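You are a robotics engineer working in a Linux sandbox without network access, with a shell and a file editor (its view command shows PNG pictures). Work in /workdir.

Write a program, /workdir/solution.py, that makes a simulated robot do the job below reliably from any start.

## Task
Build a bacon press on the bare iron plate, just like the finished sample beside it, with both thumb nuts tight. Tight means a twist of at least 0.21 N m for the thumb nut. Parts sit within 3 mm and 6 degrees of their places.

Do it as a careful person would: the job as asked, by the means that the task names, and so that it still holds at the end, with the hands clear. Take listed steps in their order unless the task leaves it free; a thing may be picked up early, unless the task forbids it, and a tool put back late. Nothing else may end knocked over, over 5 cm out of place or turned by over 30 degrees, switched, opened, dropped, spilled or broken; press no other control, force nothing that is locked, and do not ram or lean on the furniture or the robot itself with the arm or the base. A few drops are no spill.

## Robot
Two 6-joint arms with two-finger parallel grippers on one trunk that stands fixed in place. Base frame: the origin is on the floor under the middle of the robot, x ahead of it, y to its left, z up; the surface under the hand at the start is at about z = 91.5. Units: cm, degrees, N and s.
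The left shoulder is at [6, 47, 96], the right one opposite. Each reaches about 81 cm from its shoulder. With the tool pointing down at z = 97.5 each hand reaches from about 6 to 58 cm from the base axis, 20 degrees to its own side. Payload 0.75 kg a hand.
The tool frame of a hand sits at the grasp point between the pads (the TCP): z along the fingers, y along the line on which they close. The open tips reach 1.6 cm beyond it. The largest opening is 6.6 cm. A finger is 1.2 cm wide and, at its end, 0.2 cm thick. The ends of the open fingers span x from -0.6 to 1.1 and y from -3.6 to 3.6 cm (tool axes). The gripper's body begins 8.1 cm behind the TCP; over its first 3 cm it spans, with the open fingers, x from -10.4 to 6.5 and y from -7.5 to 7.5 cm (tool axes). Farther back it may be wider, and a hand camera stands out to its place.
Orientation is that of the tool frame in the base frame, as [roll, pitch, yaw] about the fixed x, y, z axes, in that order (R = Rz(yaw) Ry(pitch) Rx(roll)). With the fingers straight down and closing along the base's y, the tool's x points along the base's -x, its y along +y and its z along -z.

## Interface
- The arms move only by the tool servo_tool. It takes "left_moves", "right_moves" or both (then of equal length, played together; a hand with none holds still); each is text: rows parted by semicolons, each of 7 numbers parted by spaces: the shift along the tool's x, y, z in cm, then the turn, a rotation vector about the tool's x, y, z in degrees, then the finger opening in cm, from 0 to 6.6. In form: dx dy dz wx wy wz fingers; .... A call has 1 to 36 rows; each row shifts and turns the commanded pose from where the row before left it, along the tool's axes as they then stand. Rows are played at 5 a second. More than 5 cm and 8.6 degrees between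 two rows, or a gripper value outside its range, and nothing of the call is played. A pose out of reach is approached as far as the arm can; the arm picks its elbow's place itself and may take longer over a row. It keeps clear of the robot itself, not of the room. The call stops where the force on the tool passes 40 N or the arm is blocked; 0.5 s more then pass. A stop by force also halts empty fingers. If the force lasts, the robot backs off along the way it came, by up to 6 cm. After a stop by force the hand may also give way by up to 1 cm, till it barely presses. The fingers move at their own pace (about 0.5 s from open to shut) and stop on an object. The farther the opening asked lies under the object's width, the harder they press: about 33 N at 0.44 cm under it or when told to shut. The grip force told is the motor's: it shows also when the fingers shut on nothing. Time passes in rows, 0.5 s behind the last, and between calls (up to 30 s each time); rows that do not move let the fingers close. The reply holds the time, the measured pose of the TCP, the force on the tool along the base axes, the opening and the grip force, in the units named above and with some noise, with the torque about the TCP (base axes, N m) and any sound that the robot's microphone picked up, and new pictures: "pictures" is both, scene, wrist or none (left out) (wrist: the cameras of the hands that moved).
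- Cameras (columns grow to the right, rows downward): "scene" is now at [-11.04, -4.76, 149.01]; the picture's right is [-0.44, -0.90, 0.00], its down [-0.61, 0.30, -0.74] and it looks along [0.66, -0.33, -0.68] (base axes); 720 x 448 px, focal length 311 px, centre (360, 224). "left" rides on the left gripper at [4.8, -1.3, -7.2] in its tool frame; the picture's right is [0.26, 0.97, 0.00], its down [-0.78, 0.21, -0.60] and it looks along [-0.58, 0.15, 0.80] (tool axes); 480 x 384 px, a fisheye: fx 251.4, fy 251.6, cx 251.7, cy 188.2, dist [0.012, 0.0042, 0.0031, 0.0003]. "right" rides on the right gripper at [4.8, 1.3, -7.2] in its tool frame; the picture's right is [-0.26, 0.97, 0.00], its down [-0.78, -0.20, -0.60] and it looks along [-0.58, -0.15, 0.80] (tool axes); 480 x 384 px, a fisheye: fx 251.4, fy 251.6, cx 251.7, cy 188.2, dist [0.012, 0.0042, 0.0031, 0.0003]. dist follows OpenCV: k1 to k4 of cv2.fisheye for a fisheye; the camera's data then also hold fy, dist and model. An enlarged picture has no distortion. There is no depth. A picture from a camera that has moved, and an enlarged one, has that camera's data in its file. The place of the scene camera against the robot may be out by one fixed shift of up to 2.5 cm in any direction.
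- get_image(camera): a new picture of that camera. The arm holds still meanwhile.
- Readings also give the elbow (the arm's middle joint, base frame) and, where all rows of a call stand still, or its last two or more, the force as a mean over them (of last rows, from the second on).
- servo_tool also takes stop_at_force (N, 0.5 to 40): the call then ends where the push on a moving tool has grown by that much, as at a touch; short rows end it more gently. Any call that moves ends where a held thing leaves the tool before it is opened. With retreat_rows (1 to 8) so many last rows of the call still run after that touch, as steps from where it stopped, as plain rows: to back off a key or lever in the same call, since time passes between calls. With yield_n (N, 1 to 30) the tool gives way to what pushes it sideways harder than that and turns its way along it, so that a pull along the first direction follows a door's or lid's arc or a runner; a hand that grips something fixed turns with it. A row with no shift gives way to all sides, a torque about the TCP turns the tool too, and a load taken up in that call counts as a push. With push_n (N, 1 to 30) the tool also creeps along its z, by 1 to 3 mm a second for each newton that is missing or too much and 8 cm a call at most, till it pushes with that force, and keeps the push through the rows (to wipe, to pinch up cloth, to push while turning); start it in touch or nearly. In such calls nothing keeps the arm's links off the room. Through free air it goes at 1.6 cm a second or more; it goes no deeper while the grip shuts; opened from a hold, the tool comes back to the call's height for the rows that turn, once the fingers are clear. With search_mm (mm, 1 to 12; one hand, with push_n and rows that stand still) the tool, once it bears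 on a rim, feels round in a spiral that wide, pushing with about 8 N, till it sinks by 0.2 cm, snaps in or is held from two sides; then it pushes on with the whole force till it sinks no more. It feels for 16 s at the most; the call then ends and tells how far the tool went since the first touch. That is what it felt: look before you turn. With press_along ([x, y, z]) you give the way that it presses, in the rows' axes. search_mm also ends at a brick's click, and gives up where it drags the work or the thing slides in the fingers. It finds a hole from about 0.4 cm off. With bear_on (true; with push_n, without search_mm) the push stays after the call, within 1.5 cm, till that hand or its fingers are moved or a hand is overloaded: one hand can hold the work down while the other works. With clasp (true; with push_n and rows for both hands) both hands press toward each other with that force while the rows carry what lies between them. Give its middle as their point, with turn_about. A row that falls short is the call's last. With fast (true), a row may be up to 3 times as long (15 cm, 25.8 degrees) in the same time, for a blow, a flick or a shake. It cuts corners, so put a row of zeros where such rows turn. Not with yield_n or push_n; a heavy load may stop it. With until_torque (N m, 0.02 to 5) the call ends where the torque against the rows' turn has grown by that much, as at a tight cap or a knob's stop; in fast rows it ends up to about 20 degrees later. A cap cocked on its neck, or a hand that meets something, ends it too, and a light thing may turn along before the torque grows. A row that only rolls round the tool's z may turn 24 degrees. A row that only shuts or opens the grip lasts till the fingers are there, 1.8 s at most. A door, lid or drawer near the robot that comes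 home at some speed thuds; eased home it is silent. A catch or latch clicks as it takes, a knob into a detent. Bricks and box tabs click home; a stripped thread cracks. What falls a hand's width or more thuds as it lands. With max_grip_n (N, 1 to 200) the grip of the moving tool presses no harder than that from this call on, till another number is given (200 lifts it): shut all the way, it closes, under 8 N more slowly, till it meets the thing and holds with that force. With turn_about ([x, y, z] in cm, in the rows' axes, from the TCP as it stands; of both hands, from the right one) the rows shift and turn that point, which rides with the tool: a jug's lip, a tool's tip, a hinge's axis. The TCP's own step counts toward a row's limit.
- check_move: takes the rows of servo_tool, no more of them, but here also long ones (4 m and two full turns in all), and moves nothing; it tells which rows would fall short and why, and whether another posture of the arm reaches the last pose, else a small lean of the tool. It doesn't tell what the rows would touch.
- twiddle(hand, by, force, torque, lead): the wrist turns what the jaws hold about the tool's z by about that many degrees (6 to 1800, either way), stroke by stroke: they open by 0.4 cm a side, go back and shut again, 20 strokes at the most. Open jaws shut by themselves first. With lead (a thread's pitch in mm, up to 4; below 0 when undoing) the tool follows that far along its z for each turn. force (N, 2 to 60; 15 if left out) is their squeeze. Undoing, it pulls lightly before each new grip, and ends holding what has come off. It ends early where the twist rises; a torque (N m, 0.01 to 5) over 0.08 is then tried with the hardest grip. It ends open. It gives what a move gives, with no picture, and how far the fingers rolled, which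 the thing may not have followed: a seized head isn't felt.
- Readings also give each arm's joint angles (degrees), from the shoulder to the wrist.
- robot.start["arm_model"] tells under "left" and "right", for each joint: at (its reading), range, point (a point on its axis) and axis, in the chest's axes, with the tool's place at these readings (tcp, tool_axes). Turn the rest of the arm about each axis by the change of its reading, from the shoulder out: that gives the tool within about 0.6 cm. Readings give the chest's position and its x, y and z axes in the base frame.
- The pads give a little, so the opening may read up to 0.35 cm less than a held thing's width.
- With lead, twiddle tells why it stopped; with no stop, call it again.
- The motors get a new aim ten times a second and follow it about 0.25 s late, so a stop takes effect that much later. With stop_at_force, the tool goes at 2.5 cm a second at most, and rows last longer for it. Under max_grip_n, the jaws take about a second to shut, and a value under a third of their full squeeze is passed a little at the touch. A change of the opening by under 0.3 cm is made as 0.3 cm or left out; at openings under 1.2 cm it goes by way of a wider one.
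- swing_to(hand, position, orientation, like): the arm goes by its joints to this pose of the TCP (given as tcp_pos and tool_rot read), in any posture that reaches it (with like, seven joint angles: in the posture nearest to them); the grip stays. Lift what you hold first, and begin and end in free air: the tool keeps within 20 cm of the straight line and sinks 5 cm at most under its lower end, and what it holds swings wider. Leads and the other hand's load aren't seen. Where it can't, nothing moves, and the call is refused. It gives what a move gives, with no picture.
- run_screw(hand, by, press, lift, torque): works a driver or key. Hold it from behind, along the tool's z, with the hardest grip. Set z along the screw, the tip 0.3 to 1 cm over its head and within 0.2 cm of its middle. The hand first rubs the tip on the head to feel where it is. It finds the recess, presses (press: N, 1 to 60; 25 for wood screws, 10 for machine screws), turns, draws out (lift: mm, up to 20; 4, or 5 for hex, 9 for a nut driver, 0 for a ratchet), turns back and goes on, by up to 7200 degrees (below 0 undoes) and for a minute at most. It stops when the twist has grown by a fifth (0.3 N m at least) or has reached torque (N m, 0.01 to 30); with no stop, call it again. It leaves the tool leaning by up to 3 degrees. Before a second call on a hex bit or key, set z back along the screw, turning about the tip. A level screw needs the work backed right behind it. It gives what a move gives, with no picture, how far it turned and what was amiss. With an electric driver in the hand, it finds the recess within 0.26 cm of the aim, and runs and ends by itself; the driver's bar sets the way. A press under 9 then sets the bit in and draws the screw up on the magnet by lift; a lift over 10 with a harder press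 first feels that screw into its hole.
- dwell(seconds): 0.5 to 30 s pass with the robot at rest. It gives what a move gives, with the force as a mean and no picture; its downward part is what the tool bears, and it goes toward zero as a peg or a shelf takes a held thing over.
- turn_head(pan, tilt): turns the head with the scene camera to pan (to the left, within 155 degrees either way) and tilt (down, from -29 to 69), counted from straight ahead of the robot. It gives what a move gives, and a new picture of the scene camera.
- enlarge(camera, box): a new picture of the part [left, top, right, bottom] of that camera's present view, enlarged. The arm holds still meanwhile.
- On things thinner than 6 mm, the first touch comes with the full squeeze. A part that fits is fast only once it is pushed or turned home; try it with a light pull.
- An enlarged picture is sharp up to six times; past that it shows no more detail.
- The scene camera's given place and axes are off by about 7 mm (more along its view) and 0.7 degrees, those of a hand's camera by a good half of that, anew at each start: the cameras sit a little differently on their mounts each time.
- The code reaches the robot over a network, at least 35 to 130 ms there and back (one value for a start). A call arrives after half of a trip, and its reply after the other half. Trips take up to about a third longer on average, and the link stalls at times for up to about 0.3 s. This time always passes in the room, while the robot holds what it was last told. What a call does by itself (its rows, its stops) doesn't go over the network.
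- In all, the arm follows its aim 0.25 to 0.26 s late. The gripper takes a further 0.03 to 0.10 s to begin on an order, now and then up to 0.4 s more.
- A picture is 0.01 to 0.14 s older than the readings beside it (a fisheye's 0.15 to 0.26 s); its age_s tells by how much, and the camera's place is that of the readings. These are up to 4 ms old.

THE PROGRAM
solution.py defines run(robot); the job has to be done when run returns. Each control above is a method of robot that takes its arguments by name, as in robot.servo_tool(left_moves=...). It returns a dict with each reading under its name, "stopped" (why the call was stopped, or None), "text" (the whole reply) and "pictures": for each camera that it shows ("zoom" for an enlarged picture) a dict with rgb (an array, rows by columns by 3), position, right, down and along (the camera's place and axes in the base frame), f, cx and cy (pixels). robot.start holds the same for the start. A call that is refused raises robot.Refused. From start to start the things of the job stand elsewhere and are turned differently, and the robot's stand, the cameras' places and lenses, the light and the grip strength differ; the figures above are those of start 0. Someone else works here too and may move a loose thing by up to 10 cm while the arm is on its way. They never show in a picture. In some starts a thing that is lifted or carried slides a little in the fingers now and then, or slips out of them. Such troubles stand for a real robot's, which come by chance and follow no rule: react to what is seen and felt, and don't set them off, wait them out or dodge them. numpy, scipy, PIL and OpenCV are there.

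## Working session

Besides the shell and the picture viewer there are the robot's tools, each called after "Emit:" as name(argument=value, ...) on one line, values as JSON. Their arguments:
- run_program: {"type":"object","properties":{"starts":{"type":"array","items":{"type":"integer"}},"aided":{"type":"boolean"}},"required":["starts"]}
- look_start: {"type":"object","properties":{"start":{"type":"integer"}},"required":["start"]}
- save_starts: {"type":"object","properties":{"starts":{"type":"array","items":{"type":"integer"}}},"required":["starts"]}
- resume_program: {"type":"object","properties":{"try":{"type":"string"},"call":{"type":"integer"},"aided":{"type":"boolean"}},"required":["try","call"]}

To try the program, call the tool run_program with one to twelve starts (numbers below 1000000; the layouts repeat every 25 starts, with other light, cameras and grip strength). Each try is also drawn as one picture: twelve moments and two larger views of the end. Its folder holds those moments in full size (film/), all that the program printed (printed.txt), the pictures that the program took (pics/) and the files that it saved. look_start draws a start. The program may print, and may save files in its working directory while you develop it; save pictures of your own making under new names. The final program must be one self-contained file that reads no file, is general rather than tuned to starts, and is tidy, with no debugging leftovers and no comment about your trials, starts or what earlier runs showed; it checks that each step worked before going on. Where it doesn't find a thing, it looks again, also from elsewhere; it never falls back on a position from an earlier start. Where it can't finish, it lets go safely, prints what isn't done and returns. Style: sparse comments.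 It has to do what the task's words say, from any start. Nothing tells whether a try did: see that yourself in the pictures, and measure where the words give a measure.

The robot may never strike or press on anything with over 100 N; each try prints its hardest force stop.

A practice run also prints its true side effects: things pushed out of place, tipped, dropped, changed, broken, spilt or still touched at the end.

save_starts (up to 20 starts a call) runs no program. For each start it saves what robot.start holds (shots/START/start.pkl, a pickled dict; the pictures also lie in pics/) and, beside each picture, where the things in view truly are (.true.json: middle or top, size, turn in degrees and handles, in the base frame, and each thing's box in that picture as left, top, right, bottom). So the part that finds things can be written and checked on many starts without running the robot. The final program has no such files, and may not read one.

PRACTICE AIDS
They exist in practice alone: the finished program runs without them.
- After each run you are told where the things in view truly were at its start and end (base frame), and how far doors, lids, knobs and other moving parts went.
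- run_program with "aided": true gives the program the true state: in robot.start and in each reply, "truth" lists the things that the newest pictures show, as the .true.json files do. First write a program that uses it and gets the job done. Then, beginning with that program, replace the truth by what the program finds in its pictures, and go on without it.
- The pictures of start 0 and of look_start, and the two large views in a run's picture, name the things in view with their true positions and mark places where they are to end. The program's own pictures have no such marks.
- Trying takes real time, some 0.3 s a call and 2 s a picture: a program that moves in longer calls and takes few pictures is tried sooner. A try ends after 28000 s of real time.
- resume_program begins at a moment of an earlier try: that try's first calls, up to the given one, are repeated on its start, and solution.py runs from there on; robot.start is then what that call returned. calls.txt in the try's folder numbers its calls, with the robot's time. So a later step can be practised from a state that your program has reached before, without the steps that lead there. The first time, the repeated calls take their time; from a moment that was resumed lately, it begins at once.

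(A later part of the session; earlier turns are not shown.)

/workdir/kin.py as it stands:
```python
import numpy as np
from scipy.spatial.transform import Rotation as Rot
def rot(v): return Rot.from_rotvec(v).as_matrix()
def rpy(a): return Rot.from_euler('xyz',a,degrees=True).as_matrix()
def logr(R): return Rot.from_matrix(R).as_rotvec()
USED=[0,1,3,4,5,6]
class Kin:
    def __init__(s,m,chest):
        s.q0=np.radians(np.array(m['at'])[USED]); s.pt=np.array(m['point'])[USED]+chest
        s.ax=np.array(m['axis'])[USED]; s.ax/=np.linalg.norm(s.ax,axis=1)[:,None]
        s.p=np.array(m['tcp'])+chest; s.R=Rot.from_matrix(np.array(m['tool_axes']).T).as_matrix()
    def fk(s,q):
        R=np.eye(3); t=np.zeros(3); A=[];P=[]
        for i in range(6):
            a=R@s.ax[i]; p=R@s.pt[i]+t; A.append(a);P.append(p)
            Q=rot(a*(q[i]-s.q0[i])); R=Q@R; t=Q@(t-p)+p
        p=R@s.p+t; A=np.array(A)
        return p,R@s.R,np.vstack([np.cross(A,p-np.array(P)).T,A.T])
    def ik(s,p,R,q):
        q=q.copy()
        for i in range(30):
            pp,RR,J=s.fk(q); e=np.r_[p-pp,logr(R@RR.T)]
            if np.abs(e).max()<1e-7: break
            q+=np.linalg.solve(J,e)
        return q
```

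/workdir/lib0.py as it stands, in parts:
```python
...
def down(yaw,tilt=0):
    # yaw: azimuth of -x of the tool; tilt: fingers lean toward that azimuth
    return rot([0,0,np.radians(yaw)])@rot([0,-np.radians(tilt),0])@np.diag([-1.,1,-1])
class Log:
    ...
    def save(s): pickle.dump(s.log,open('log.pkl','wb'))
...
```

View /workdir/pics/m.png

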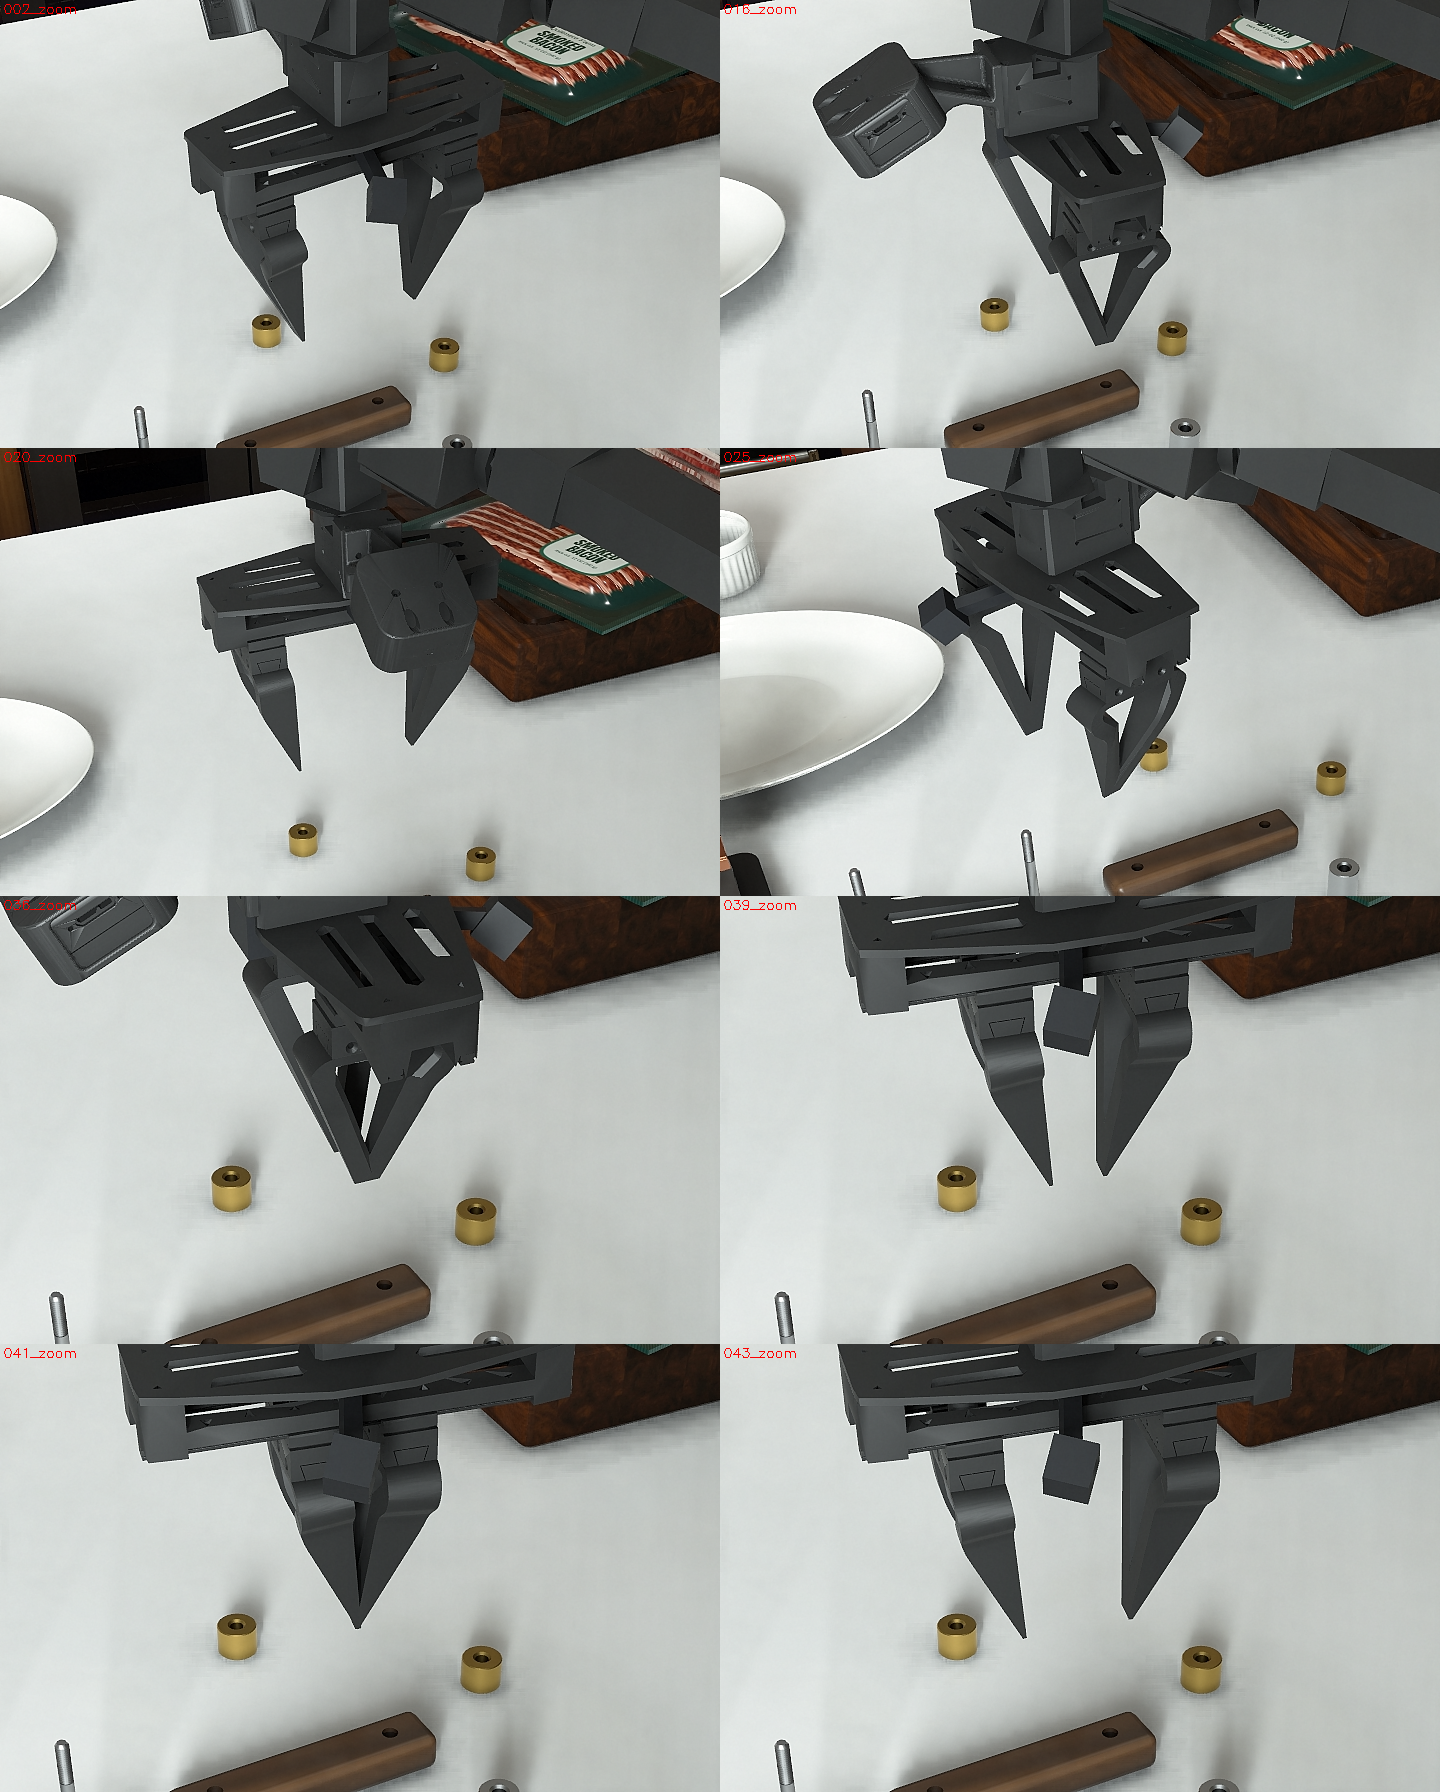

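View /workdir/pics/m2.png

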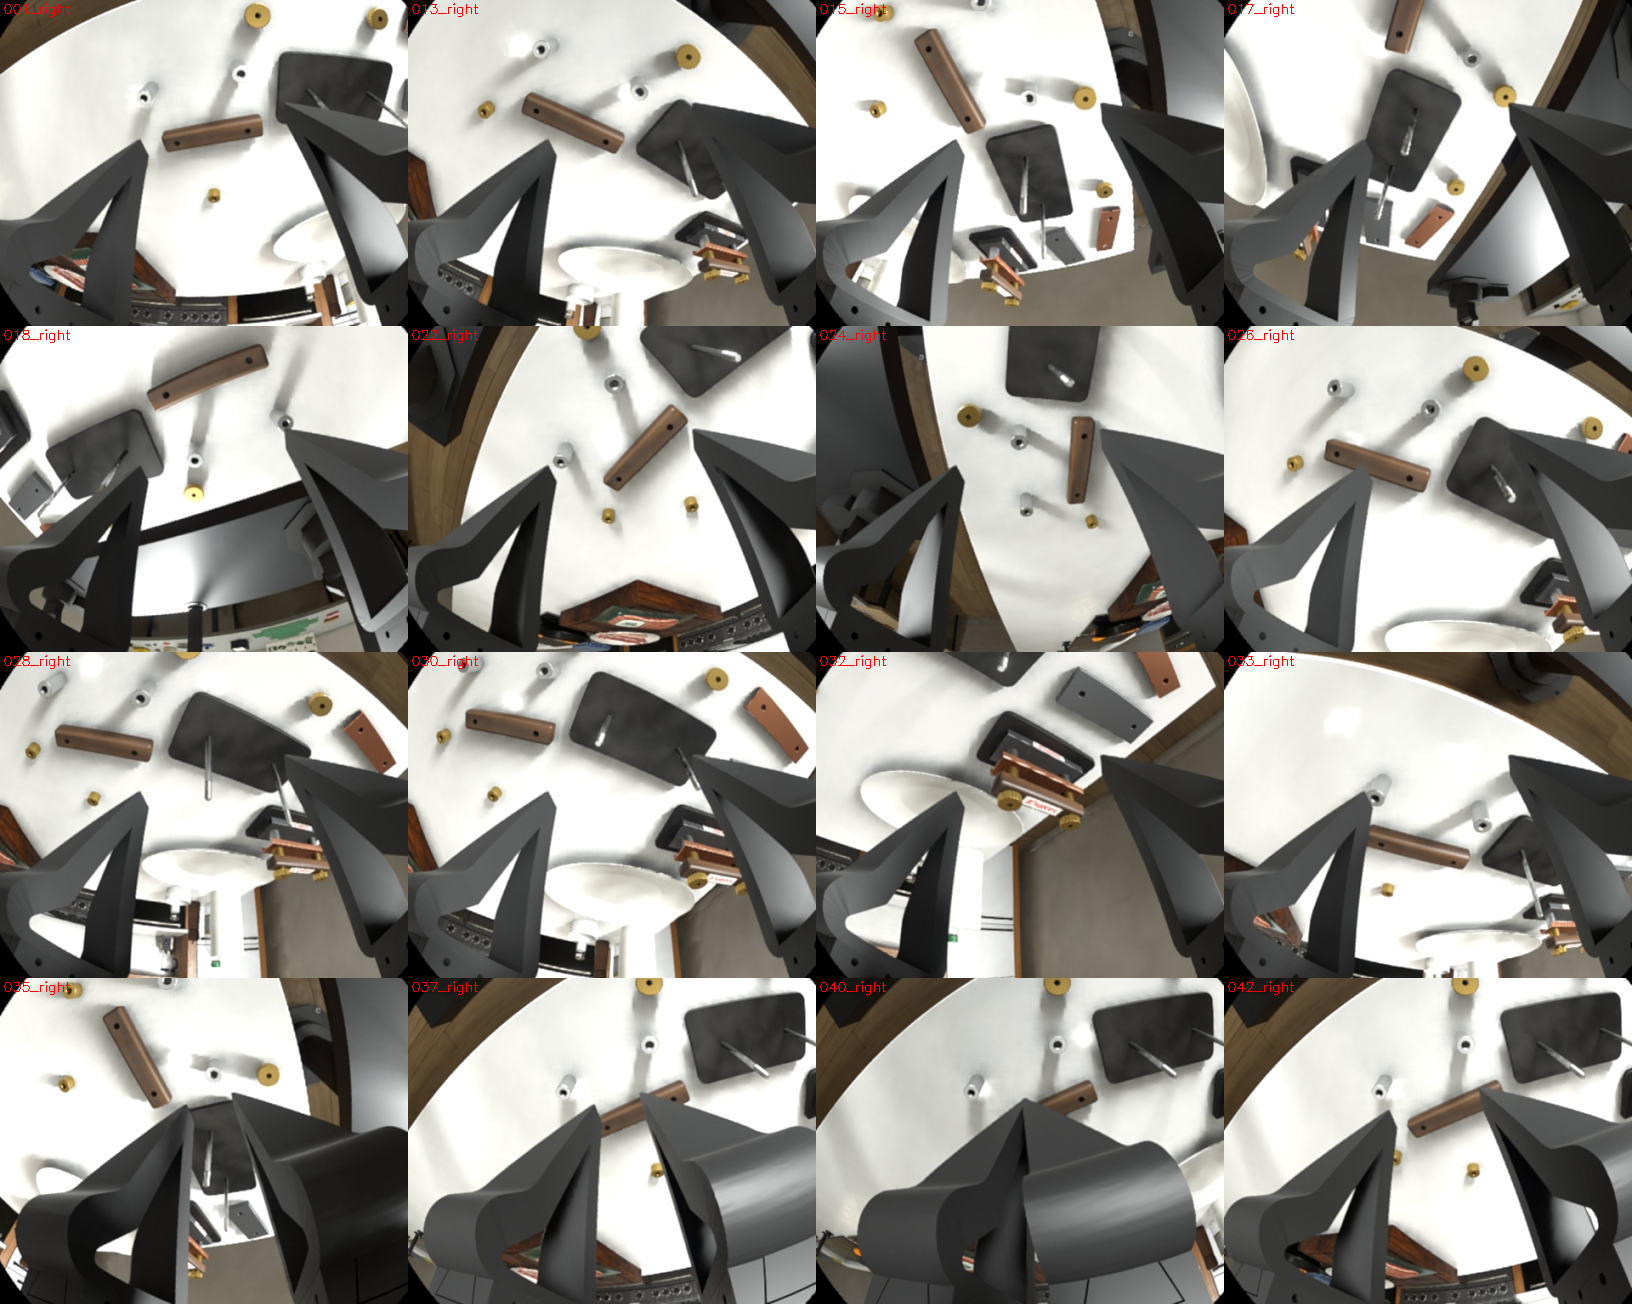

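```bash
cd /workdir; cat > an2.py <<'E'
import pickle,numpy as np,cv2
from kin import *
from scipy.optimize import least_squares
np.set_printoptions(precision=2,suppress=True,linewidth=200)
L=pickle.load(open('runs/006_start0/log.pkl','rb'))
T=L[0][2]['truth']
LM=[]
for t in T:
    c=np.array(t['centre']); c[2]=t['foot_top_z'][1]; a=np.radians(t['yaw']); u=np.array([np.cos(a),np.sin(a),0])
    if t['size'][0]>13 and t['size'][0]<14: LM+= [c+u*4.6,c-u*4.6]
    elif t['size'][0]<4: LM.append(c-[0,0,0.05])
LM=np.array(LM)
def pr(p,X,R,c):
    d=(X-c)@R
    r=np.hypot(d[:,0],d[:,1]); th=np.arctan2(r,d[:,2]); k=p['dist']
    td=th*(1+k[0]*th**2+k[1]*th**4+k[2]*th**6+k[3]*th**8)
    return np.c_[p['cx']+p['f']*td*d[:,0]/r,p['cy']+p['fy']*td*d[:,1]/r]
def blobs(im):
    g=im.astype(np.float32)[...,0]; g=np.log(g+20)
    best=np.max([cv2.GaussianBlur(g,(0,0),s*1.6)-cv2.GaussianBlur(g,(0,0),s) for s in (1.5,2.2,3)],0)
    m=(best==cv2.dilate(best,np.ones((7,7))))&(best>0.1)
    out=[]
    for y,x in zip(*np.nonzero(m)):
        if 5<x<474 and 5<y<378:
            w=best[y-1:y+2,x-1:x+2]
            dxx=w[1,0]+w[1,2]-2*w[1,1]; dyy=w[0,1]+w[2,1]-2*w[1,1]; dxy=(w[0,0]+w[2,2]-w[0,2]-w[2,0])/4
            if (dxx+dyy)**2/max(dxx*dyy-dxy**2,1e-12)<6: out.append((x-(w[1,2]-w[1,0])/2/dxx,y-(w[2,1]-w[0,1])/2/dyy))
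    return np.array(out)
obs=[];vis=[]
rng=np.random.default_rng(0)
for n,k,r in L:
    if 'right' not in r.get('pictures',{}): continue
    p=r['pictures']['right']; R0=np.c_[p['right'],p['down'],p['along']]; c0=p['position']; B=blobs(p['rgb'])
    best=None
    for it in range(3000):
        w=rng.normal(size=3)*0.04; dc=rng.normal(size=3)*0.5
        U=pr(p,LM,rot(w)@R0,c0+dc); D=np.linalg.norm(U[:,None]-B[None],axis=2).min(1); sc=np.exp(-D**2/30).sum()
        if best is None or sc>best[0]: best=(sc,np.r_[w,dc])
    x=best[1]
    for th in (7,4,2.5):
        U=pr(p,LM,rot(x[:3])@R0,c0+x[3:]); D=np.linalg.norm(U[:,None]-B[None],axis=2); ok=D.min(1)<th; j=D.argmin(1)[ok]
        f=lambda x:np.r_[(pr(p,LM[ok],rot(x[:3])@R0,c0+x[3:])-B[j]).ravel(),x[3:]*0.1]
        x=least_squares(f,x).x
    obs.append((r,np.nonzero(ok)[0],B[j],x))
    im=p['rgb'].copy()
    for u in U[ok]: cv2.circle(im,tuple(int(round(v)) for v in u),6,(0,255,0),1)
    vis.append(im)
def res(z):
    lm=LM+np.c_[z[:len(LM)*2].reshape(-1,2),np.zeros(len(LM))]; out=[z[:len(LM)*2]/0.06*0.4]
    for i,(r,idx,b,_) in enumerate(obs):
        x=z[len(LM)*2+6*i:][:6]; p=r['pictures']['right']; R0=np.c_[p['right'],p['down'],p['along']]
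        out+=[(pr(p,lm[idx],rot(x[:3])@R0,p['position']+x[3:])-b).ravel(),x[3:]*0.05]
    return np.concatenate(out)
z=least_squares(res,np.r_[np.zeros(len(LM)*2),np.concatenate([o[3] for o in obs])],loss='soft_l1',f_scale=0.5).x
print(z[:len(LM)*2].reshape(-1,2).T, np.std(res(z)))
for i,(r,idx,b,_) in enumerate(obs):
    x=z[len(LM)*2+6*i:][:6]; p=r['pictures']['right']; Rt=rpy(r['right_tool_rot']); 
    tcp=p['position']+x[3:]+rot(x[:3])@(r['right_tcp_pos']-p['position'])
    print(len(idx),np.array(r['right_joint angles'])[USED],'w',np.degrees(x[:3]),'wt',Rt.T@np.degrees(x[:3]),'dtcp',tcp-r['right_tcp_pos'],'tool',Rt.T@(tcp-r['right_tcp_pos']))
pickle.dump((obs,z,LM),open('an2.pkl','wb'))
E
python3 an2.py
```

```text
[[ 0.   -0.1   0.02 -0.01 -0.05  0.02 -0.   -0.05  0.01  0.01  0.1   0.04]
 [-0.09  0.06 -0.07  0.02 -0.21  0.04  0.01 -0.07  0.06  0.05  0.05 -0.02]] 0.26796329098955474
9 [ 35.6 -12.6  76.5   0.1 116.6  35.6] w [-1.17 -1.79  3.4 ] wt [ 1.19 -1.8  -3.39] dtcp [ 0.49  0.11 -0.49] tool [-0.49  0.11  0.48]
7 [27.8  0.7 81.   0.2 98.2 27.6] w [-1.65 -1.74  4.07] wt [ 1.66 -1.72 -4.08] dtcp [ 0.39  0.03 -0.57] tool [-0.4   0.03  0.57]
5 [26.6  4.3 77.   0.2 98.7 26.3] w [-1.5  -1.62  4.11] wt [ 1.52 -1.6  -4.12] dtcp [ 0.42 -0.   -0.54] tool [-0.42 -0.01  0.54]
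6 [27.8  2.6 80.6  0.2 98.3 27.5] w [-1.44 -1.81  4.19] wt [ 1.55 -1.84 -4.14] dtcp [ 0.35 -0.   -0.58] tool [-0.37  0.    0.57]
7 [31.9  3.7 77.8  0.2 98.6 31.8] w [-1.44 -1.77  4.22] wt [ 1.45 -1.76 -4.22] dtcp [ 0.46  0.08 -0.59] tool [-0.47  0.08  0.59]
7 [28.   2.8 80.5  0.2 98.2 28. ] w [-1.72 -1.65  4.16] wt [ 1.83 -1.69 -4.09] dtcp [ 0.42  0.1  -0.56] tool [-0.44  0.11  0.55]
6 [ 27.9   2.8  74.3   0.2 103.9  27.9] w [-1.63 -1.62  3.91] wt [ 1.7  -1.64 -3.88] dtcp [ 0.42  0.1  -0.56] tool [-0.43  0.1   0.55]
7 [27.9  2.7 80.7  0.2 98.  27.9] w [-1.66 -1.54  4.08] wt [ 1.75 -1.58 -4.03] dtcp [ 0.42  0.06 -0.55] tool [-0.44  0.06  0.54]
5 [27.8  2.2 87.1  0.2 92.3 27.7] w [-1.4  -1.63  4.35] wt [ 1.51 -1.67 -4.3 ] dtcp [ 0.44 -0.01 -0.53] tool [-0.45 -0.    0.52]
6 [27.8  2.1 81.3  0.2 97.7 27.7] w [-1.53 -1.86  4.2 ] wt [ 1.61 -1.88 -4.15] dtcp [ 0.37  0.04 -0.59] tool [-0.38  0.05  0.58]
6 [ 27.8   2.1  81.1   0.2  98.  -12. ] w [-1.67 -1.27  4.15] wt [ 2.17  0.12 -4.11] dtcp [ 0.37  0.15 -0.58] tool [-0.39 -0.12  0.57]
8 [ 27.9   2.1  81.1   0.2  98.  -51.8] w [-1.69 -1.21  4.22] wt [ 1.53  1.52 -4.18] dtcp [ 0.21  0.16 -0.58] tool [-0.2  -0.19  0.58]
7 [ 31.3  13.4  64.5   0.2 102.1 -88.6] w [-2.26 -1.2   4.15] wt [-0.1   2.56 -4.15] dtcp [ 0.16  0.27 -0.54] tool [-0.16 -0.27  0.54]
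7 [  21.2   13.5   65.3    0.2  101.7 -148.6] w [-2.86 -1.71  4.21] wt [-2.55  2.2  -4.18] dtcp [-0.15  0.05 -0.46] tool [-0.15 -0.02  0.47]
7 [ 27.6  12.2  68.3   0.1 101.  -52.7] w [-1.68 -1.05  4.17] wt [ 1.38  1.57 -4.12] dtcp [ 0.19  0.19 -0.65] tool [-0.23 -0.17  0.65]
6 [29.   8.4 73.3  0.1 99.7 68.7] w [-2.04 -1.96  4.15] wt [ 0.35 -2.91 -4.08] dtcp [ 0.45 -0.01 -0.67] tool [-0.35  0.3   0.67]
6 [ 36.2  13.6  64.3   0.  102.1 116.2] w [-1.84 -2.78  4.31] wt [-2.42 -2.3  -4.31] dtcp [ 0.12 -0.06 -0.63] tool [-0.08  0.11  0.63]
7 [ 31.1  29.9  44.8   0.9 125.3   1.6] w [-0.28 -0.69  3.34] wt [ 1.69 -0.44 -2.94] dtcp [ 0.15  0.12 -0.71] tool [-0.42  0.02  0.6 ]
9 [41.2 -2.3 87.8 -2.9 81.  11. ] w [-2.06 -1.97  4.29] wt [ 1.67 -0.68 -4.82] dtcp [ 0.61  0.39 -0.41] tool [-0.6   0.03  0.57]
4 [ 21.1  27.1  43.3   0.3 109.8  -8.7] w [-1.4  -0.37  3.58] wt [ 1.4   0.4  -3.58] dtcp [ 0.6   0.14 -0.44] tool [-0.59 -0.18  0.44]
9 [ 38.8  26.2  41.8   0.1 112.6   8.8] w [-1.29 -1.45  3.74] wt [ 1.88 -0.61 -3.72] dtcp [ 0.36  0.47 -0.68] tool [-0.56  0.22  0.68]
3 [44.9 33.3 31.1  0.  96.2  0.1] w [-2.36 -3.7   3.47] wt [ 2.88 -0.96 -4.69] dtcp [-0.11  0.66 -0.21] tool [-0.29  0.54  0.32]
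6 [ 24.9 -12.7 106.5   0.3  87.   -5.2] w [-1.11 -1.32  3.95] wt [ 1.67 -0.57 -3.93] dtcp [ 0.46  0.04 -0.58] tool [-0.43 -0.2   0.57]
8 [ 28.    0.7  81.4  -0.1  97.8 -51.9] w [-2.02 -1.23  4.09] wt [ 1.56  1.76 -4.1 ] dtcp [ 0.21  0.22 -0.55] tool [-0.25 -0.16  0.55]
5 [28.1  0.8 81.3  0.  98.  43.8] w [-1.04 -2.15  4.23] wt [ 0.42 -2.36 -4.23] dtcp [ 0.32 -0.21 -0.53] tool [-0.37 -0.11  0.53]
3 [28.1  0.8 81.2  0.  98.  43.8] w [-1.44 -1.88  4.08] wt [ 0.88 -2.2  -4.08] dtcp [ 0.39 -0.08 -0.53] tool [-0.39  0.03  0.53]
4 [28.1  0.9 81.2  0.  98.  43.8] w [-0.99 -1.81  4.28] wt [ 0.46 -2.01 -4.28] dtcp [ 0.39 -0.2  -0.43] tool [-0.43 -0.08  0.43]
```

```bash
cd /workdir; cat > an3.py <<'E'
import pickle,numpy as np,cv2
from kin import *
from scipy.optimize import least_squares
np.set_printoptions(precision=2,suppress=True,linewidth=200)
obs,z,LM=pickle.load(open('an2.pkl','rb'))
s=pickle.load(open('shots/0/start.pkl','rb'))
K=Kin(s['arm_model']['right'],np.array(s['chest position']))
def pr(p,X,R,c):
    d=(X-c)@R
    r=np.hypot(d[:,0],d[:,1]); th=np.arctan2(r,d[:,2]); k=p['dist']
    td=th*(1+k[0]*th**2+k[1]*th**4+k[2]*th**6+k[3]*th**8)
    return np.c_[p['cx']+p['f']*td*d[:,0]/r,p['cy']+p['fy']*td*d[:,1]/r]
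Q=[]
for r,idx,b,_ in obs:
    q=np.radians(np.array(r['right_joint angles'])[USED]); pp,RR,J=K.fk(q)
    P=np.array(r['right_tcp_pos']);R=rpy(r['right_tool_rot']); p=r['pictures']['right']; R0=np.c_[p['right'],p['down'],p['along']]
    print(pp-P,np.degrees(logr(RR@R.T)), R.T@(p['position']-P), np.degrees(logr(R.T@R0)))
    Q.append(K.ik(P,R,q))
n=len(LM)*2
def res(z,mode,split=False):
    lm=LM+np.c_[z[:n].reshape(-1,2),np.zeros(len(LM))]; out=[z[:n]/0.06*0.4]; th=z[n:]
    out.append(th/np.r_[[.02,.02,.02,.05,.05,.08],[.008]*3,[.4]*3,[0.05]*6]*0.4)
    o2=[]
    for q,(r,idx,b,_) in zip(Q,obs):
        p=r['pictures']['right']; R0=np.c_[p['right'],p['down'],p['along']]; P,R,J=K.fk(q)
        Rc=R.T@R0; c=R.T@(p['position']-P)
        dq=th[:6].copy()
        if mode>=1:
            Pw=P-R[:,2]*10; arm=np.cross(J[3:].T,Pw-P)+J[:3].T   # lever for a vertical load
            dq[1]+=th[12]*arm[1,2]/30; dq[2]+=th[13]*arm[2,2]/30; dq[3]+=th[14]*arm[3,2]/10; dq[4]+=th[15]*arm[4,2]/10
        P,R,_=K.fk(q+dq)
        o2.append((pr(p,lm[idx],R@rot(th[6:9])@Rc,P+R@(c+th[9:12]))-b))
    if split: return o2
    return np.concatenate(out+[o.ravel() for o in o2])
for mode in (0,1):
    z=least_squares(res,np.zeros(n+18),args=(mode,),loss='soft_l1',f_scale=0.5).x
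    th=z[n:]; print(np.degrees(th[:6]),np.degrees(th[6:9]),th[9:12],np.degrees(th[12:]))
    print(np.array([np.median(o,0) for o in res(z,mode,True)]).T)
E
python3 an3.py
```

```text
[-0.05 -0.01 -0.  ] [-0.02  0.01 -0.  ] [ 4.95  1.36 -7.29] [-25.7  -33.39 100.83]
[-0.01 -0.02 -0.02] [ 0.02 -0.04 -0.02] [ 4.92  1.35 -7.31] [-25.78 -33.37 100.84]
[-0.   -0.01  0.  ] [-0.02 -0.06  0.08] [ 4.91  1.35 -7.29] [-25.75 -33.44 100.8 ]
[ 0.   -0.01 -0.02] [-0.02 -0.02 -0.03] [ 4.91  1.36 -7.27] [-25.76 -33.44 100.9 ]
[-0.06 -0.01 -0.02] [ 0.02  0.05 -0.02] [ 4.94  1.34 -7.29] [-25.72 -33.38 100.84]
[ 0.01 -0.03 -0.02] [ 0.07 -0.03 -0.13] [ 4.94  1.34 -7.29] [-25.77 -33.38 100.91]
[-0.   -0.03 -0.01] [ 0.    0.03 -0.11] [ 4.92  1.35 -7.29] [-25.72 -33.42 100.87]
[ 0.   -0.01 -0.  ] [ 0.02 -0.01 -0.13] [ 4.93  1.36 -7.28] [-25.65 -33.42 100.86]
[-0.03 -0.   -0.07] [ 0.03  0.07 -0.05] [ 4.94  1.34 -7.26] [-25.78 -33.39 100.9 ]
[-0.03  0.01  0.03] [ 0.06 -0.08 -0.03] [ 4.95  1.34 -7.31] [-25.7  -33.44 100.89]
[-0.02 -0.02 -0.01] [-0.02  0.1  -0.02] [ 4.85  1.41 -7.31] [-25.67 -33.38 100.8 ]
[-0.03  0.01 -0.04] [-0.03  0.07 -0.02] [ 4.8   1.39 -7.32] [-25.62 -33.46 100.86]
[-0.01  0.03 -0.  ] [ 0.03  0.03 -0.01] [ 4.71  1.34 -7.32] [-25.66 -33.43 100.87]
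[-0.03  0.02 -0.04] [ 0.02  0.07 -0.01] [ 4.73  1.23 -7.3 ] [-25.61 -33.39 100.86]
[-0.02  0.01  0.01] [ 0.01 -0.05 -0.02] [ 4.77  1.36 -7.31] [-25.61 -33.46 100.86]
[-0.02 -0.01 -0.01] [0.06 0.02 0.06] [ 4.95  1.27 -7.3 ] [-25.71 -33.29 100.83]
[-0.   -0.06  0.02] [-0.03 -0.1  -0.05] [ 4.92  1.19 -7.3 ] [-25.76 -33.31 100.85]
[-0.04  0.02  0.01] [ 0.04 -0.02  0.09] [ 4.9   1.4  -7.27] [-25.74 -33.39 100.81]
[ 0.02 -0.06  0.05] [-0.04 -0.08 -0.02] [ 4.86  1.39 -7.3 ] [-25.69 -33.46 100.8 ]
[-0.   -0.03 -0.05] [-0.05  0.1  -0.05] [ 4.88  1.42 -7.3 ] [-25.67 -33.4  100.84]
[ 0.01 -0.02  0.  ] [ 0.02 -0.03 -0.01] [ 4.9   1.37 -7.32] [-25.73 -33.39 100.84]
[-0.01 -0.01 -0.  ] [ 0.   -0.06  0.03] [ 4.84  1.38 -7.29] [-25.65 -33.48 100.79]
[-0.05  0.01 -0.04] [0.05 0.06 0.03] [ 4.89  1.42 -7.29] [-25.75 -33.4  100.84]
[-0.04 -0.04 -0.02] [-0.06  0.07 -0.06] [ 4.79  1.39 -7.29] [-25.65 -33.38 100.9 ]
[-0.06 -0.01 -0.01] [-0.06  0.05  0.05] [ 4.93  1.33 -7.3 ] [-25.66 -33.42 100.86]
[-0.04 -0.    0.04] [-0.01 -0.04  0.05] [ 4.93  1.33 -7.3 ] [-25.67 -33.42 100.86]
[-0.03  0.01 -0.02] [0.04 0.02 0.05] [ 4.94  1.32 -7.29] [-25.73 -33.34 100.89]
[ 0.93  0.06 -0.1  -2.4  -0.53 -3.74] [-0.6  -0.14 -0.03] [-0.18 -0.09  0.65] [0. 0. 0. 0. 0. 0.]
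[[ 0.19 -0.26 -0.14 -0.06  0.21  0.16  0.01 -0.17  0.17  0.2  -0.08 -0.   -0.27  0.25  0.06 -0.01  0.02 -0.34  0.04 -0.26  0.26  0.33 -0.2  -0.18 -0.25 -0.22  0.01]
 [ 0.29 -0.27 -0.01 -0.34 -0.05  0.03 -0.05 -0.12  0.22 -0.1  -0.07  0.28 -0.11  0.25 -0.28  0.22  0.04 -0.13  0.12  0.1   0.29 -0.11  0.48  0.01 -0.2  -0.23 -0.18]]
[ 0.91 -0.11 -0.35 -2.37 -0.58 -3.73] [-0.56 -0.08 -0.04] [-0.2  -0.08  0.55] [-0.19 -0.33 -0.34  0.35  0.    0.  ]
[[ 0.01 -0.23 -0.14 -0.06  0.26  0.18  0.01 -0.14  0.21  0.22 -0.07 -0.01 -0.28  0.37  0.07  0.04  0.03 -0.18 -0.04 -0.32  0.27  0.37 -0.22 -0.13 -0.24 -0.21  0.03]
 [ 0.08 -0.29 -0.02 -0.32 -0.07  0.04 -0.06 -0.11  0.24 -0.1  -0.07  0.31 -0.03  0.22 -0.25  0.26  0.03  0.01  0.17  0.06  0.21 -0.14  0.27  0.01 -0.18 -0.26 -0.16]]
```

```bash
cd /workdir; cat > top.py <<'E'
import pickle,cv2,numpy as np,json
ims=[];S=3.2
xs=np.arange(85,22,-1/S); ys=np.arange(45,-65,-1/S)
X,Y=np.meshgrid(xs,ys,indexing='ij')
for s in range(25):
    st=pickle.load(open(f'shots/{s}/start.pkl','rb')); p=st['pictures']['scene']
    d=np.stack([X,Y,np.full_like(X,91.5)],-1)-p['position']
    u=p['cx']+p['f']*(d@p['right'])/(d@p['along']); v=p['cy']+p['f']*(d@p['down'])/(d@p['along'])
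    im=cv2.remap(p['rgb'],u.astype(np.float32),v.astype(np.float32),cv2.INTER_LINEAR)
    px=lambda x,y:(int((45-y)*S),int((85-x)*S))
    for sy in (47,-47):
        for r,c in ((50,(0,160,0)),(56,(0,0,255)),(70,(255,0,0))): cv2.circle(im,px(6,sy),int(r*S),c,1)
    cv2.putText(im,str(s),(5,15),0,0.5,(255,0,0),2)
    ims.append(im)
    print(s,p['position'],st['chest position'])
m=np.vstack([np.hstack(ims[i*5:i*5+5]) for i in range(5)])
cv2.imwrite('pics/m.png',m[...,::-1])
E
python3 top.py
```

```text
0 [-11.04  -4.76 149.01] [-0.01, -0.01, 95.99]
1 [-11.44  -4.62 148.36] [-0.02, 0.0, 96.0]
2 [ -9.84   0.91 149.24] [0.01, 0.01, 95.99]
3 [ -9.79   0.22 149.25] [-0.01, -0.0, 96.0]
4 [-11.74  -2.83 147.15] [0.01, -0.01, 96.0]
5 [-11.81  -1.79 146.81] [-0.01, -0.01, 96.01]
6 [-10.61  -2.78 148.55] [0.0, -0.0, 96.0]
7 [ -9.92   0.41 149.06] [-0.01, 0.01, 96.03]
8 [-10.     0.65 148.93] [-0.01, 0.01, 96.0]
9 [ -9.88  -3.76 150.34] [0.0, 0.01, 96.0]
10 [-11.85  -2.05 146.82] [0.0, 0.0, 96.0]
11 [-10.27  -3.48 149.42] [-0.0, -0.01, 96.0]
12 [-11.57   1.58 147.01] [-0.01, -0.01, 96.01]
13 [-10.49  -3.68 149.17] [0.01, 0.0, 96.01]
14 [-1.0610e+01  6.0000e-02  1.4802e+02] [0.0, 0.01, 96.01]
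15 [-11.2   -0.77 147.31] [0.02, -0.0, 96.0]
16 [-10.63  -1.29 148.1 ] [-0.01, 0.01, 96.02]
17 [-10.77   2.18 148.12] [-0.01, 0.0, 96.0]
18 [-10.64  -3.78 148.99] [-0.01, -0.0, 96.0]
19 [-10.1   -1.3  148.88] [-0.0, 0.0, 96.01]
20 [-10.93  -3.66 148.49] [-0.02, -0.0, 96.0]
21 [-11.59  -1.22 146.93] [-0.01, -0.03, 96.01]
22 [-11.74  -1.93 146.91] [0.01, -0.0, 96.0]
23 [-11.2   -2.22 147.59] [0.02, -0.01, 96.0]
24 [-10.32  -0.76 148.47] [-0.01, 0.0, 96.0]
```

View /workdir/pics/m.png

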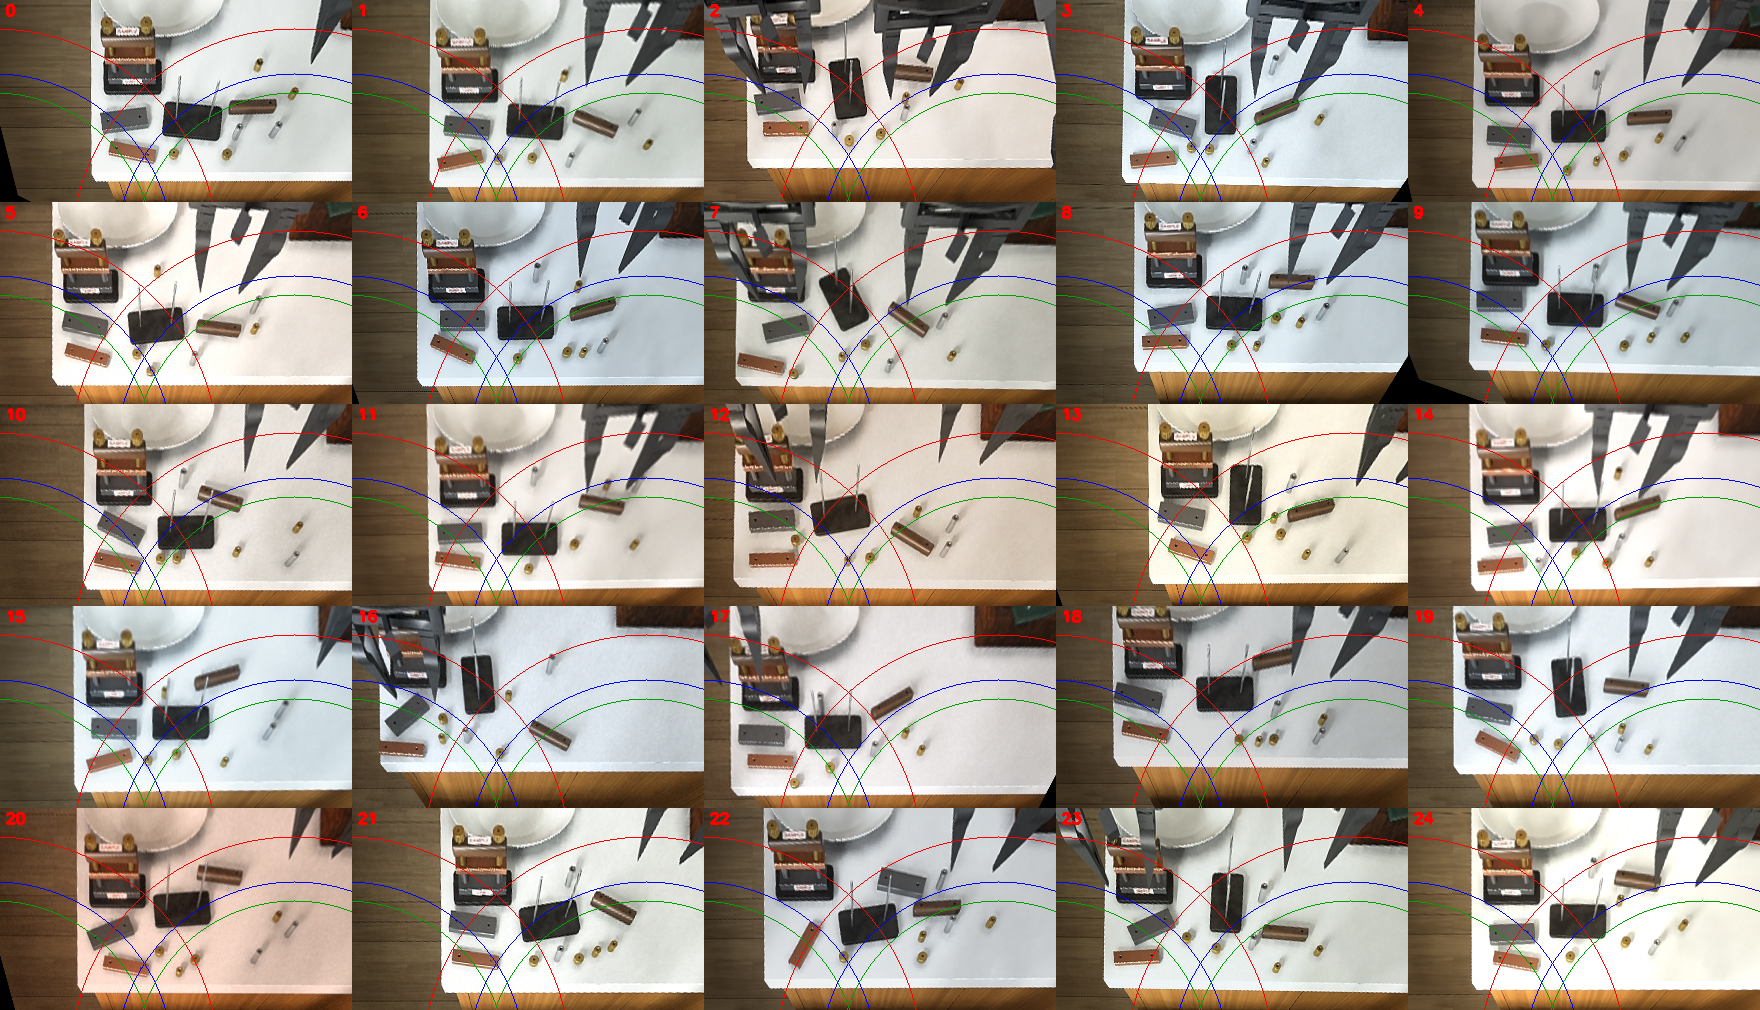

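```bash
cd /workdir; cat > lib1.py <<'E'
import numpy as np, pickle, time
from kin import *
from lib0 import Log, down, proj, zoom
np.set_printoptions(precision=2,suppress=True,linewidth=200)
D=np.pi/180
def project(p,X,R=None,c=None):
    R=np.c_[p['right'],p['down'],p['along']] if R is None else R; c=p['position'] if c is None else c
    d=(np.atleast_2d(X)-c)@R
    if 'dist' not in p: return np.c_[p['cx']+p['f']*d[:,0]/d[:,2],p['cy']+p['f']*d[:,1]/d[:,2]]
    r=np.hypot(d[:,0],d[:,1]); th=np.arctan2(r,d[:,2]); k=p['dist']
    td=th*(1+k[0]*th**2+k[1]*th**4+k[2]*th**6+k[3]*th**8)
    return np.c_[p['cx']+p['f']*td*d[:,0]/r,p['cy']+p['fy']*td*d[:,1]/r]
S0=pickle.load(open('/workdir/shots/0/start.pkl','rb'))
class Arm:
    def __init__(s,robot,side,dq=np.zeros(6),mount=np.zeros(6)):
        s.robot=robot; s.side=side; s.dq=np.array(dq); s.mount=np.array(mount)
        s.K=Kin(S0['arm_model'][side],np.array(S0['chest position']))
        pic=S0['pictures'][side]; R=rpy(S0[side+'_tool_rot']); s.pic=pic
        s.cR0=R.T@np.c_[pic['right'],pic['down'],pic['along']]; s.cp0=np.array([4.82,1.29*(1 if side=='right' else -1),-7.29])
        s.read(robot.start); s.grip=robot.start[side+'_gripper_width']
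        s.cq=s.q.copy(); s.mid=np.array([0,-.65,0,0,0,0])*D; s.half=np.array([.13,1.0,.5,.15,.25,.2])*D
    def read(s,r):
        s.last=r; p=np.array(r[s.side+'_tcp_pos']); R=rpy(r[s.side+'_tool_rot'])
        s.q=s.K.ik(p,R,np.radians(np.array(r[s.side+'_joint angles'])[USED])); s.F=np.array(r[s.side+'_force'])
        s.p,s.R,_=s.K.fk(s.q+s.dq); s.w=r[s.side+'_gripper_width']
    def sync(s): s.cq=s.q.copy()
    def play(s,Q,grips=None,**k):
        p,R,_=s.K.fk(s.cq); rows=[]
        for i,q in enumerate(Q):
            p2,R2,_=s.K.fk(q); d=R.T@(p2-p); w=logr(R.T@R2)/D
            rows.append(np.r_[d,w,s.grip if grips is None else grips[i]]); p,R=p2,R2
        s.cq=Q[-1].copy()
        r=s.robot.servo_tool(**{s.side+'_moves':';'.join(' '.join('%.4f'%v for v in x) for x in rows)},**k)
        s.read(r); return r
    def go(s,p=None,R=None,grip=None,step=3.,hold=1,learn=True,**k):
        p=s.p if p is None else np.array(p,float); R=s.R if R is None else R
        if grip is not None: s.grip=grip
        w=logr(s.R.T@R); n=int(max(1,np.ceil(np.linalg.norm(p-s.p)/step),np.ceil(np.linalg.norm(w)/D/6.5)))
        q=s.q.copy(); q0=q.copy(); Q=[]; stuck=q.copy(); sg=np.clip((s.cq-s.q-s.mid)/s.half,-1,1); run=np.zeros(6)
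        for i in range(1,n+1):
            q=s.K.ik(s.p+(p-s.p)*i/n,s.R@rot(w*i/n),q+s.dq)-s.dq
            d=q-stuck; mv=np.abs(d)>np.array([.03,.04,.05,.1,.1,.15])*D
            run=np.where(mv,np.where(np.sign(d)==np.sign(run),run,0)+d,run)
            sg=np.where(mv,np.sign(d),np.where(run==0,sg*0.6,sg)); stuck=np.where(mv,q,stuck)
            Q.append(q+s.mid+sg*s.half)
        r=s.play(Q+[Q[-1]]*hold,**k)
        if r['stopped']: s.sync()
        elif learn:
            e=q-s.q; s.mid=s.mid+np.where(np.abs(run)>0.3*D,0.6*e,np.where(run!=0,0.4*e,0))
        print(s.side[0],r['clock'],'to',p,'err',s.p-p,logr(s.R@R.T)/D,'qe',(s.q-q)/D,'sg',sg,'F',s.F,'w',s.w,r[s.side+'_grasp_force'],r['stopped'] or '','%.1f'%r['_t'])
        return r
    def fine(s,p,R,tol=0.06,n=4,**k):
        for i in range(n):
            r=s.go(p,R,**k)
            if np.linalg.norm((s.p-p)*[1,1,0.6])<tol: break
        return r
    def hand(s,grip,n=1,**k):
        s.grip=grip; r=s.play([s.cq]*n,**k)
        print(s.side[0],r['clock'],'grip',grip,'at',s.p,'F',s.F,'w',s.w,r[s.side+'_grasp_force'],r['stopped'] or ''); return r
    def cam(s):
        return s.R@rot(s.mount[:3])@s.cR0, s.p+s.R@(s.cp0+s.mount[3:])
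    def look(s,P,h):
        u,v=project(s.pic,P,*s.cam())[0]
        u=np.clip(u,h,480-h); v=np.clip(v,h,384-h)
        r=s.robot.enlarge(camera=s.side,box=[int(u-h),int(v-h),int(u+h),int(v+h)]); r['_q']=s.q.copy(); r['_side']=s.side; return r
def things(r,name): return [t for t in r['truth'] if name in t['name']]
R0=dict(dq=np.array([0.93,0.06,-0.1,-2.4,-0.53,-3.74])*D,mount=np.r_[np.array([-0.6,-0.14,-0.03])*D,-0.18,-0.09,0.65])
E
cat > solution.py <<'E'
import sys; sys.path.insert(0,'/workdir')
from lib1 import *
def run(robot):
    robot=Log(robot); A=Arm(robot,'right',**R0)
    try:
        A.go((40,-38.7,108),down(15)); 
        P=np.array((40,-38.7,99.)); A.fine(P,down(15),pictures='wrist'); A.look((40,-38.7,93.5),50)
        A.look(A.p+A.R@[0.25,3.3,1.2],35); A.look(A.p+A.R@[0.25,-3.3,1.2],35)
        A.hand(2.0); A.look(A.p+A.R@[0.25,0,1.0],50); A.hand(0); A.look(A.p+A.R@[0.25,0,1.0],35); A.hand(6.6)
        A.go((51.5,-44.5,102),down(5));A.fine((51.5,-44.5,97.5),down(5)); A.look((51.5,-44.5,92.5),40)
        A.go((47.5,-32.3,102),down(90));A.fine((47.5,-32.3,98),down(90),pictures='wrist'); A.look((47.5,-32.3,93),130)
        A.go(A.p+[0,0,5]);A.go((33.6,-24.9,102),down(30));A.fine((33.6,-24.9,97.5),down(30)); A.look((33.6,-24.9,92.5),50)
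        A.go(A.p+[0,0,9]);A.go((38,-20,107),down(0));A.fine((42,-15.5,107),down(0),pictures='wrist'); A.look((43.5,-14.9,95),130)
        A.fine((43,-19.4,106),down(35),pictures='wrist'); A.look((43,-19.4,100),50)
        A.fine((43.5,-15,106),down(84),pictures='wrist'); A.look((43.5,-14.9,97),130)
        r=robot.swing_to(hand='right',position=[40,-25,110],orientation=[180,0,-150]); print(r['text'],r['_t'])
    finally: robot.save()
E
```

```text
(no output)
```

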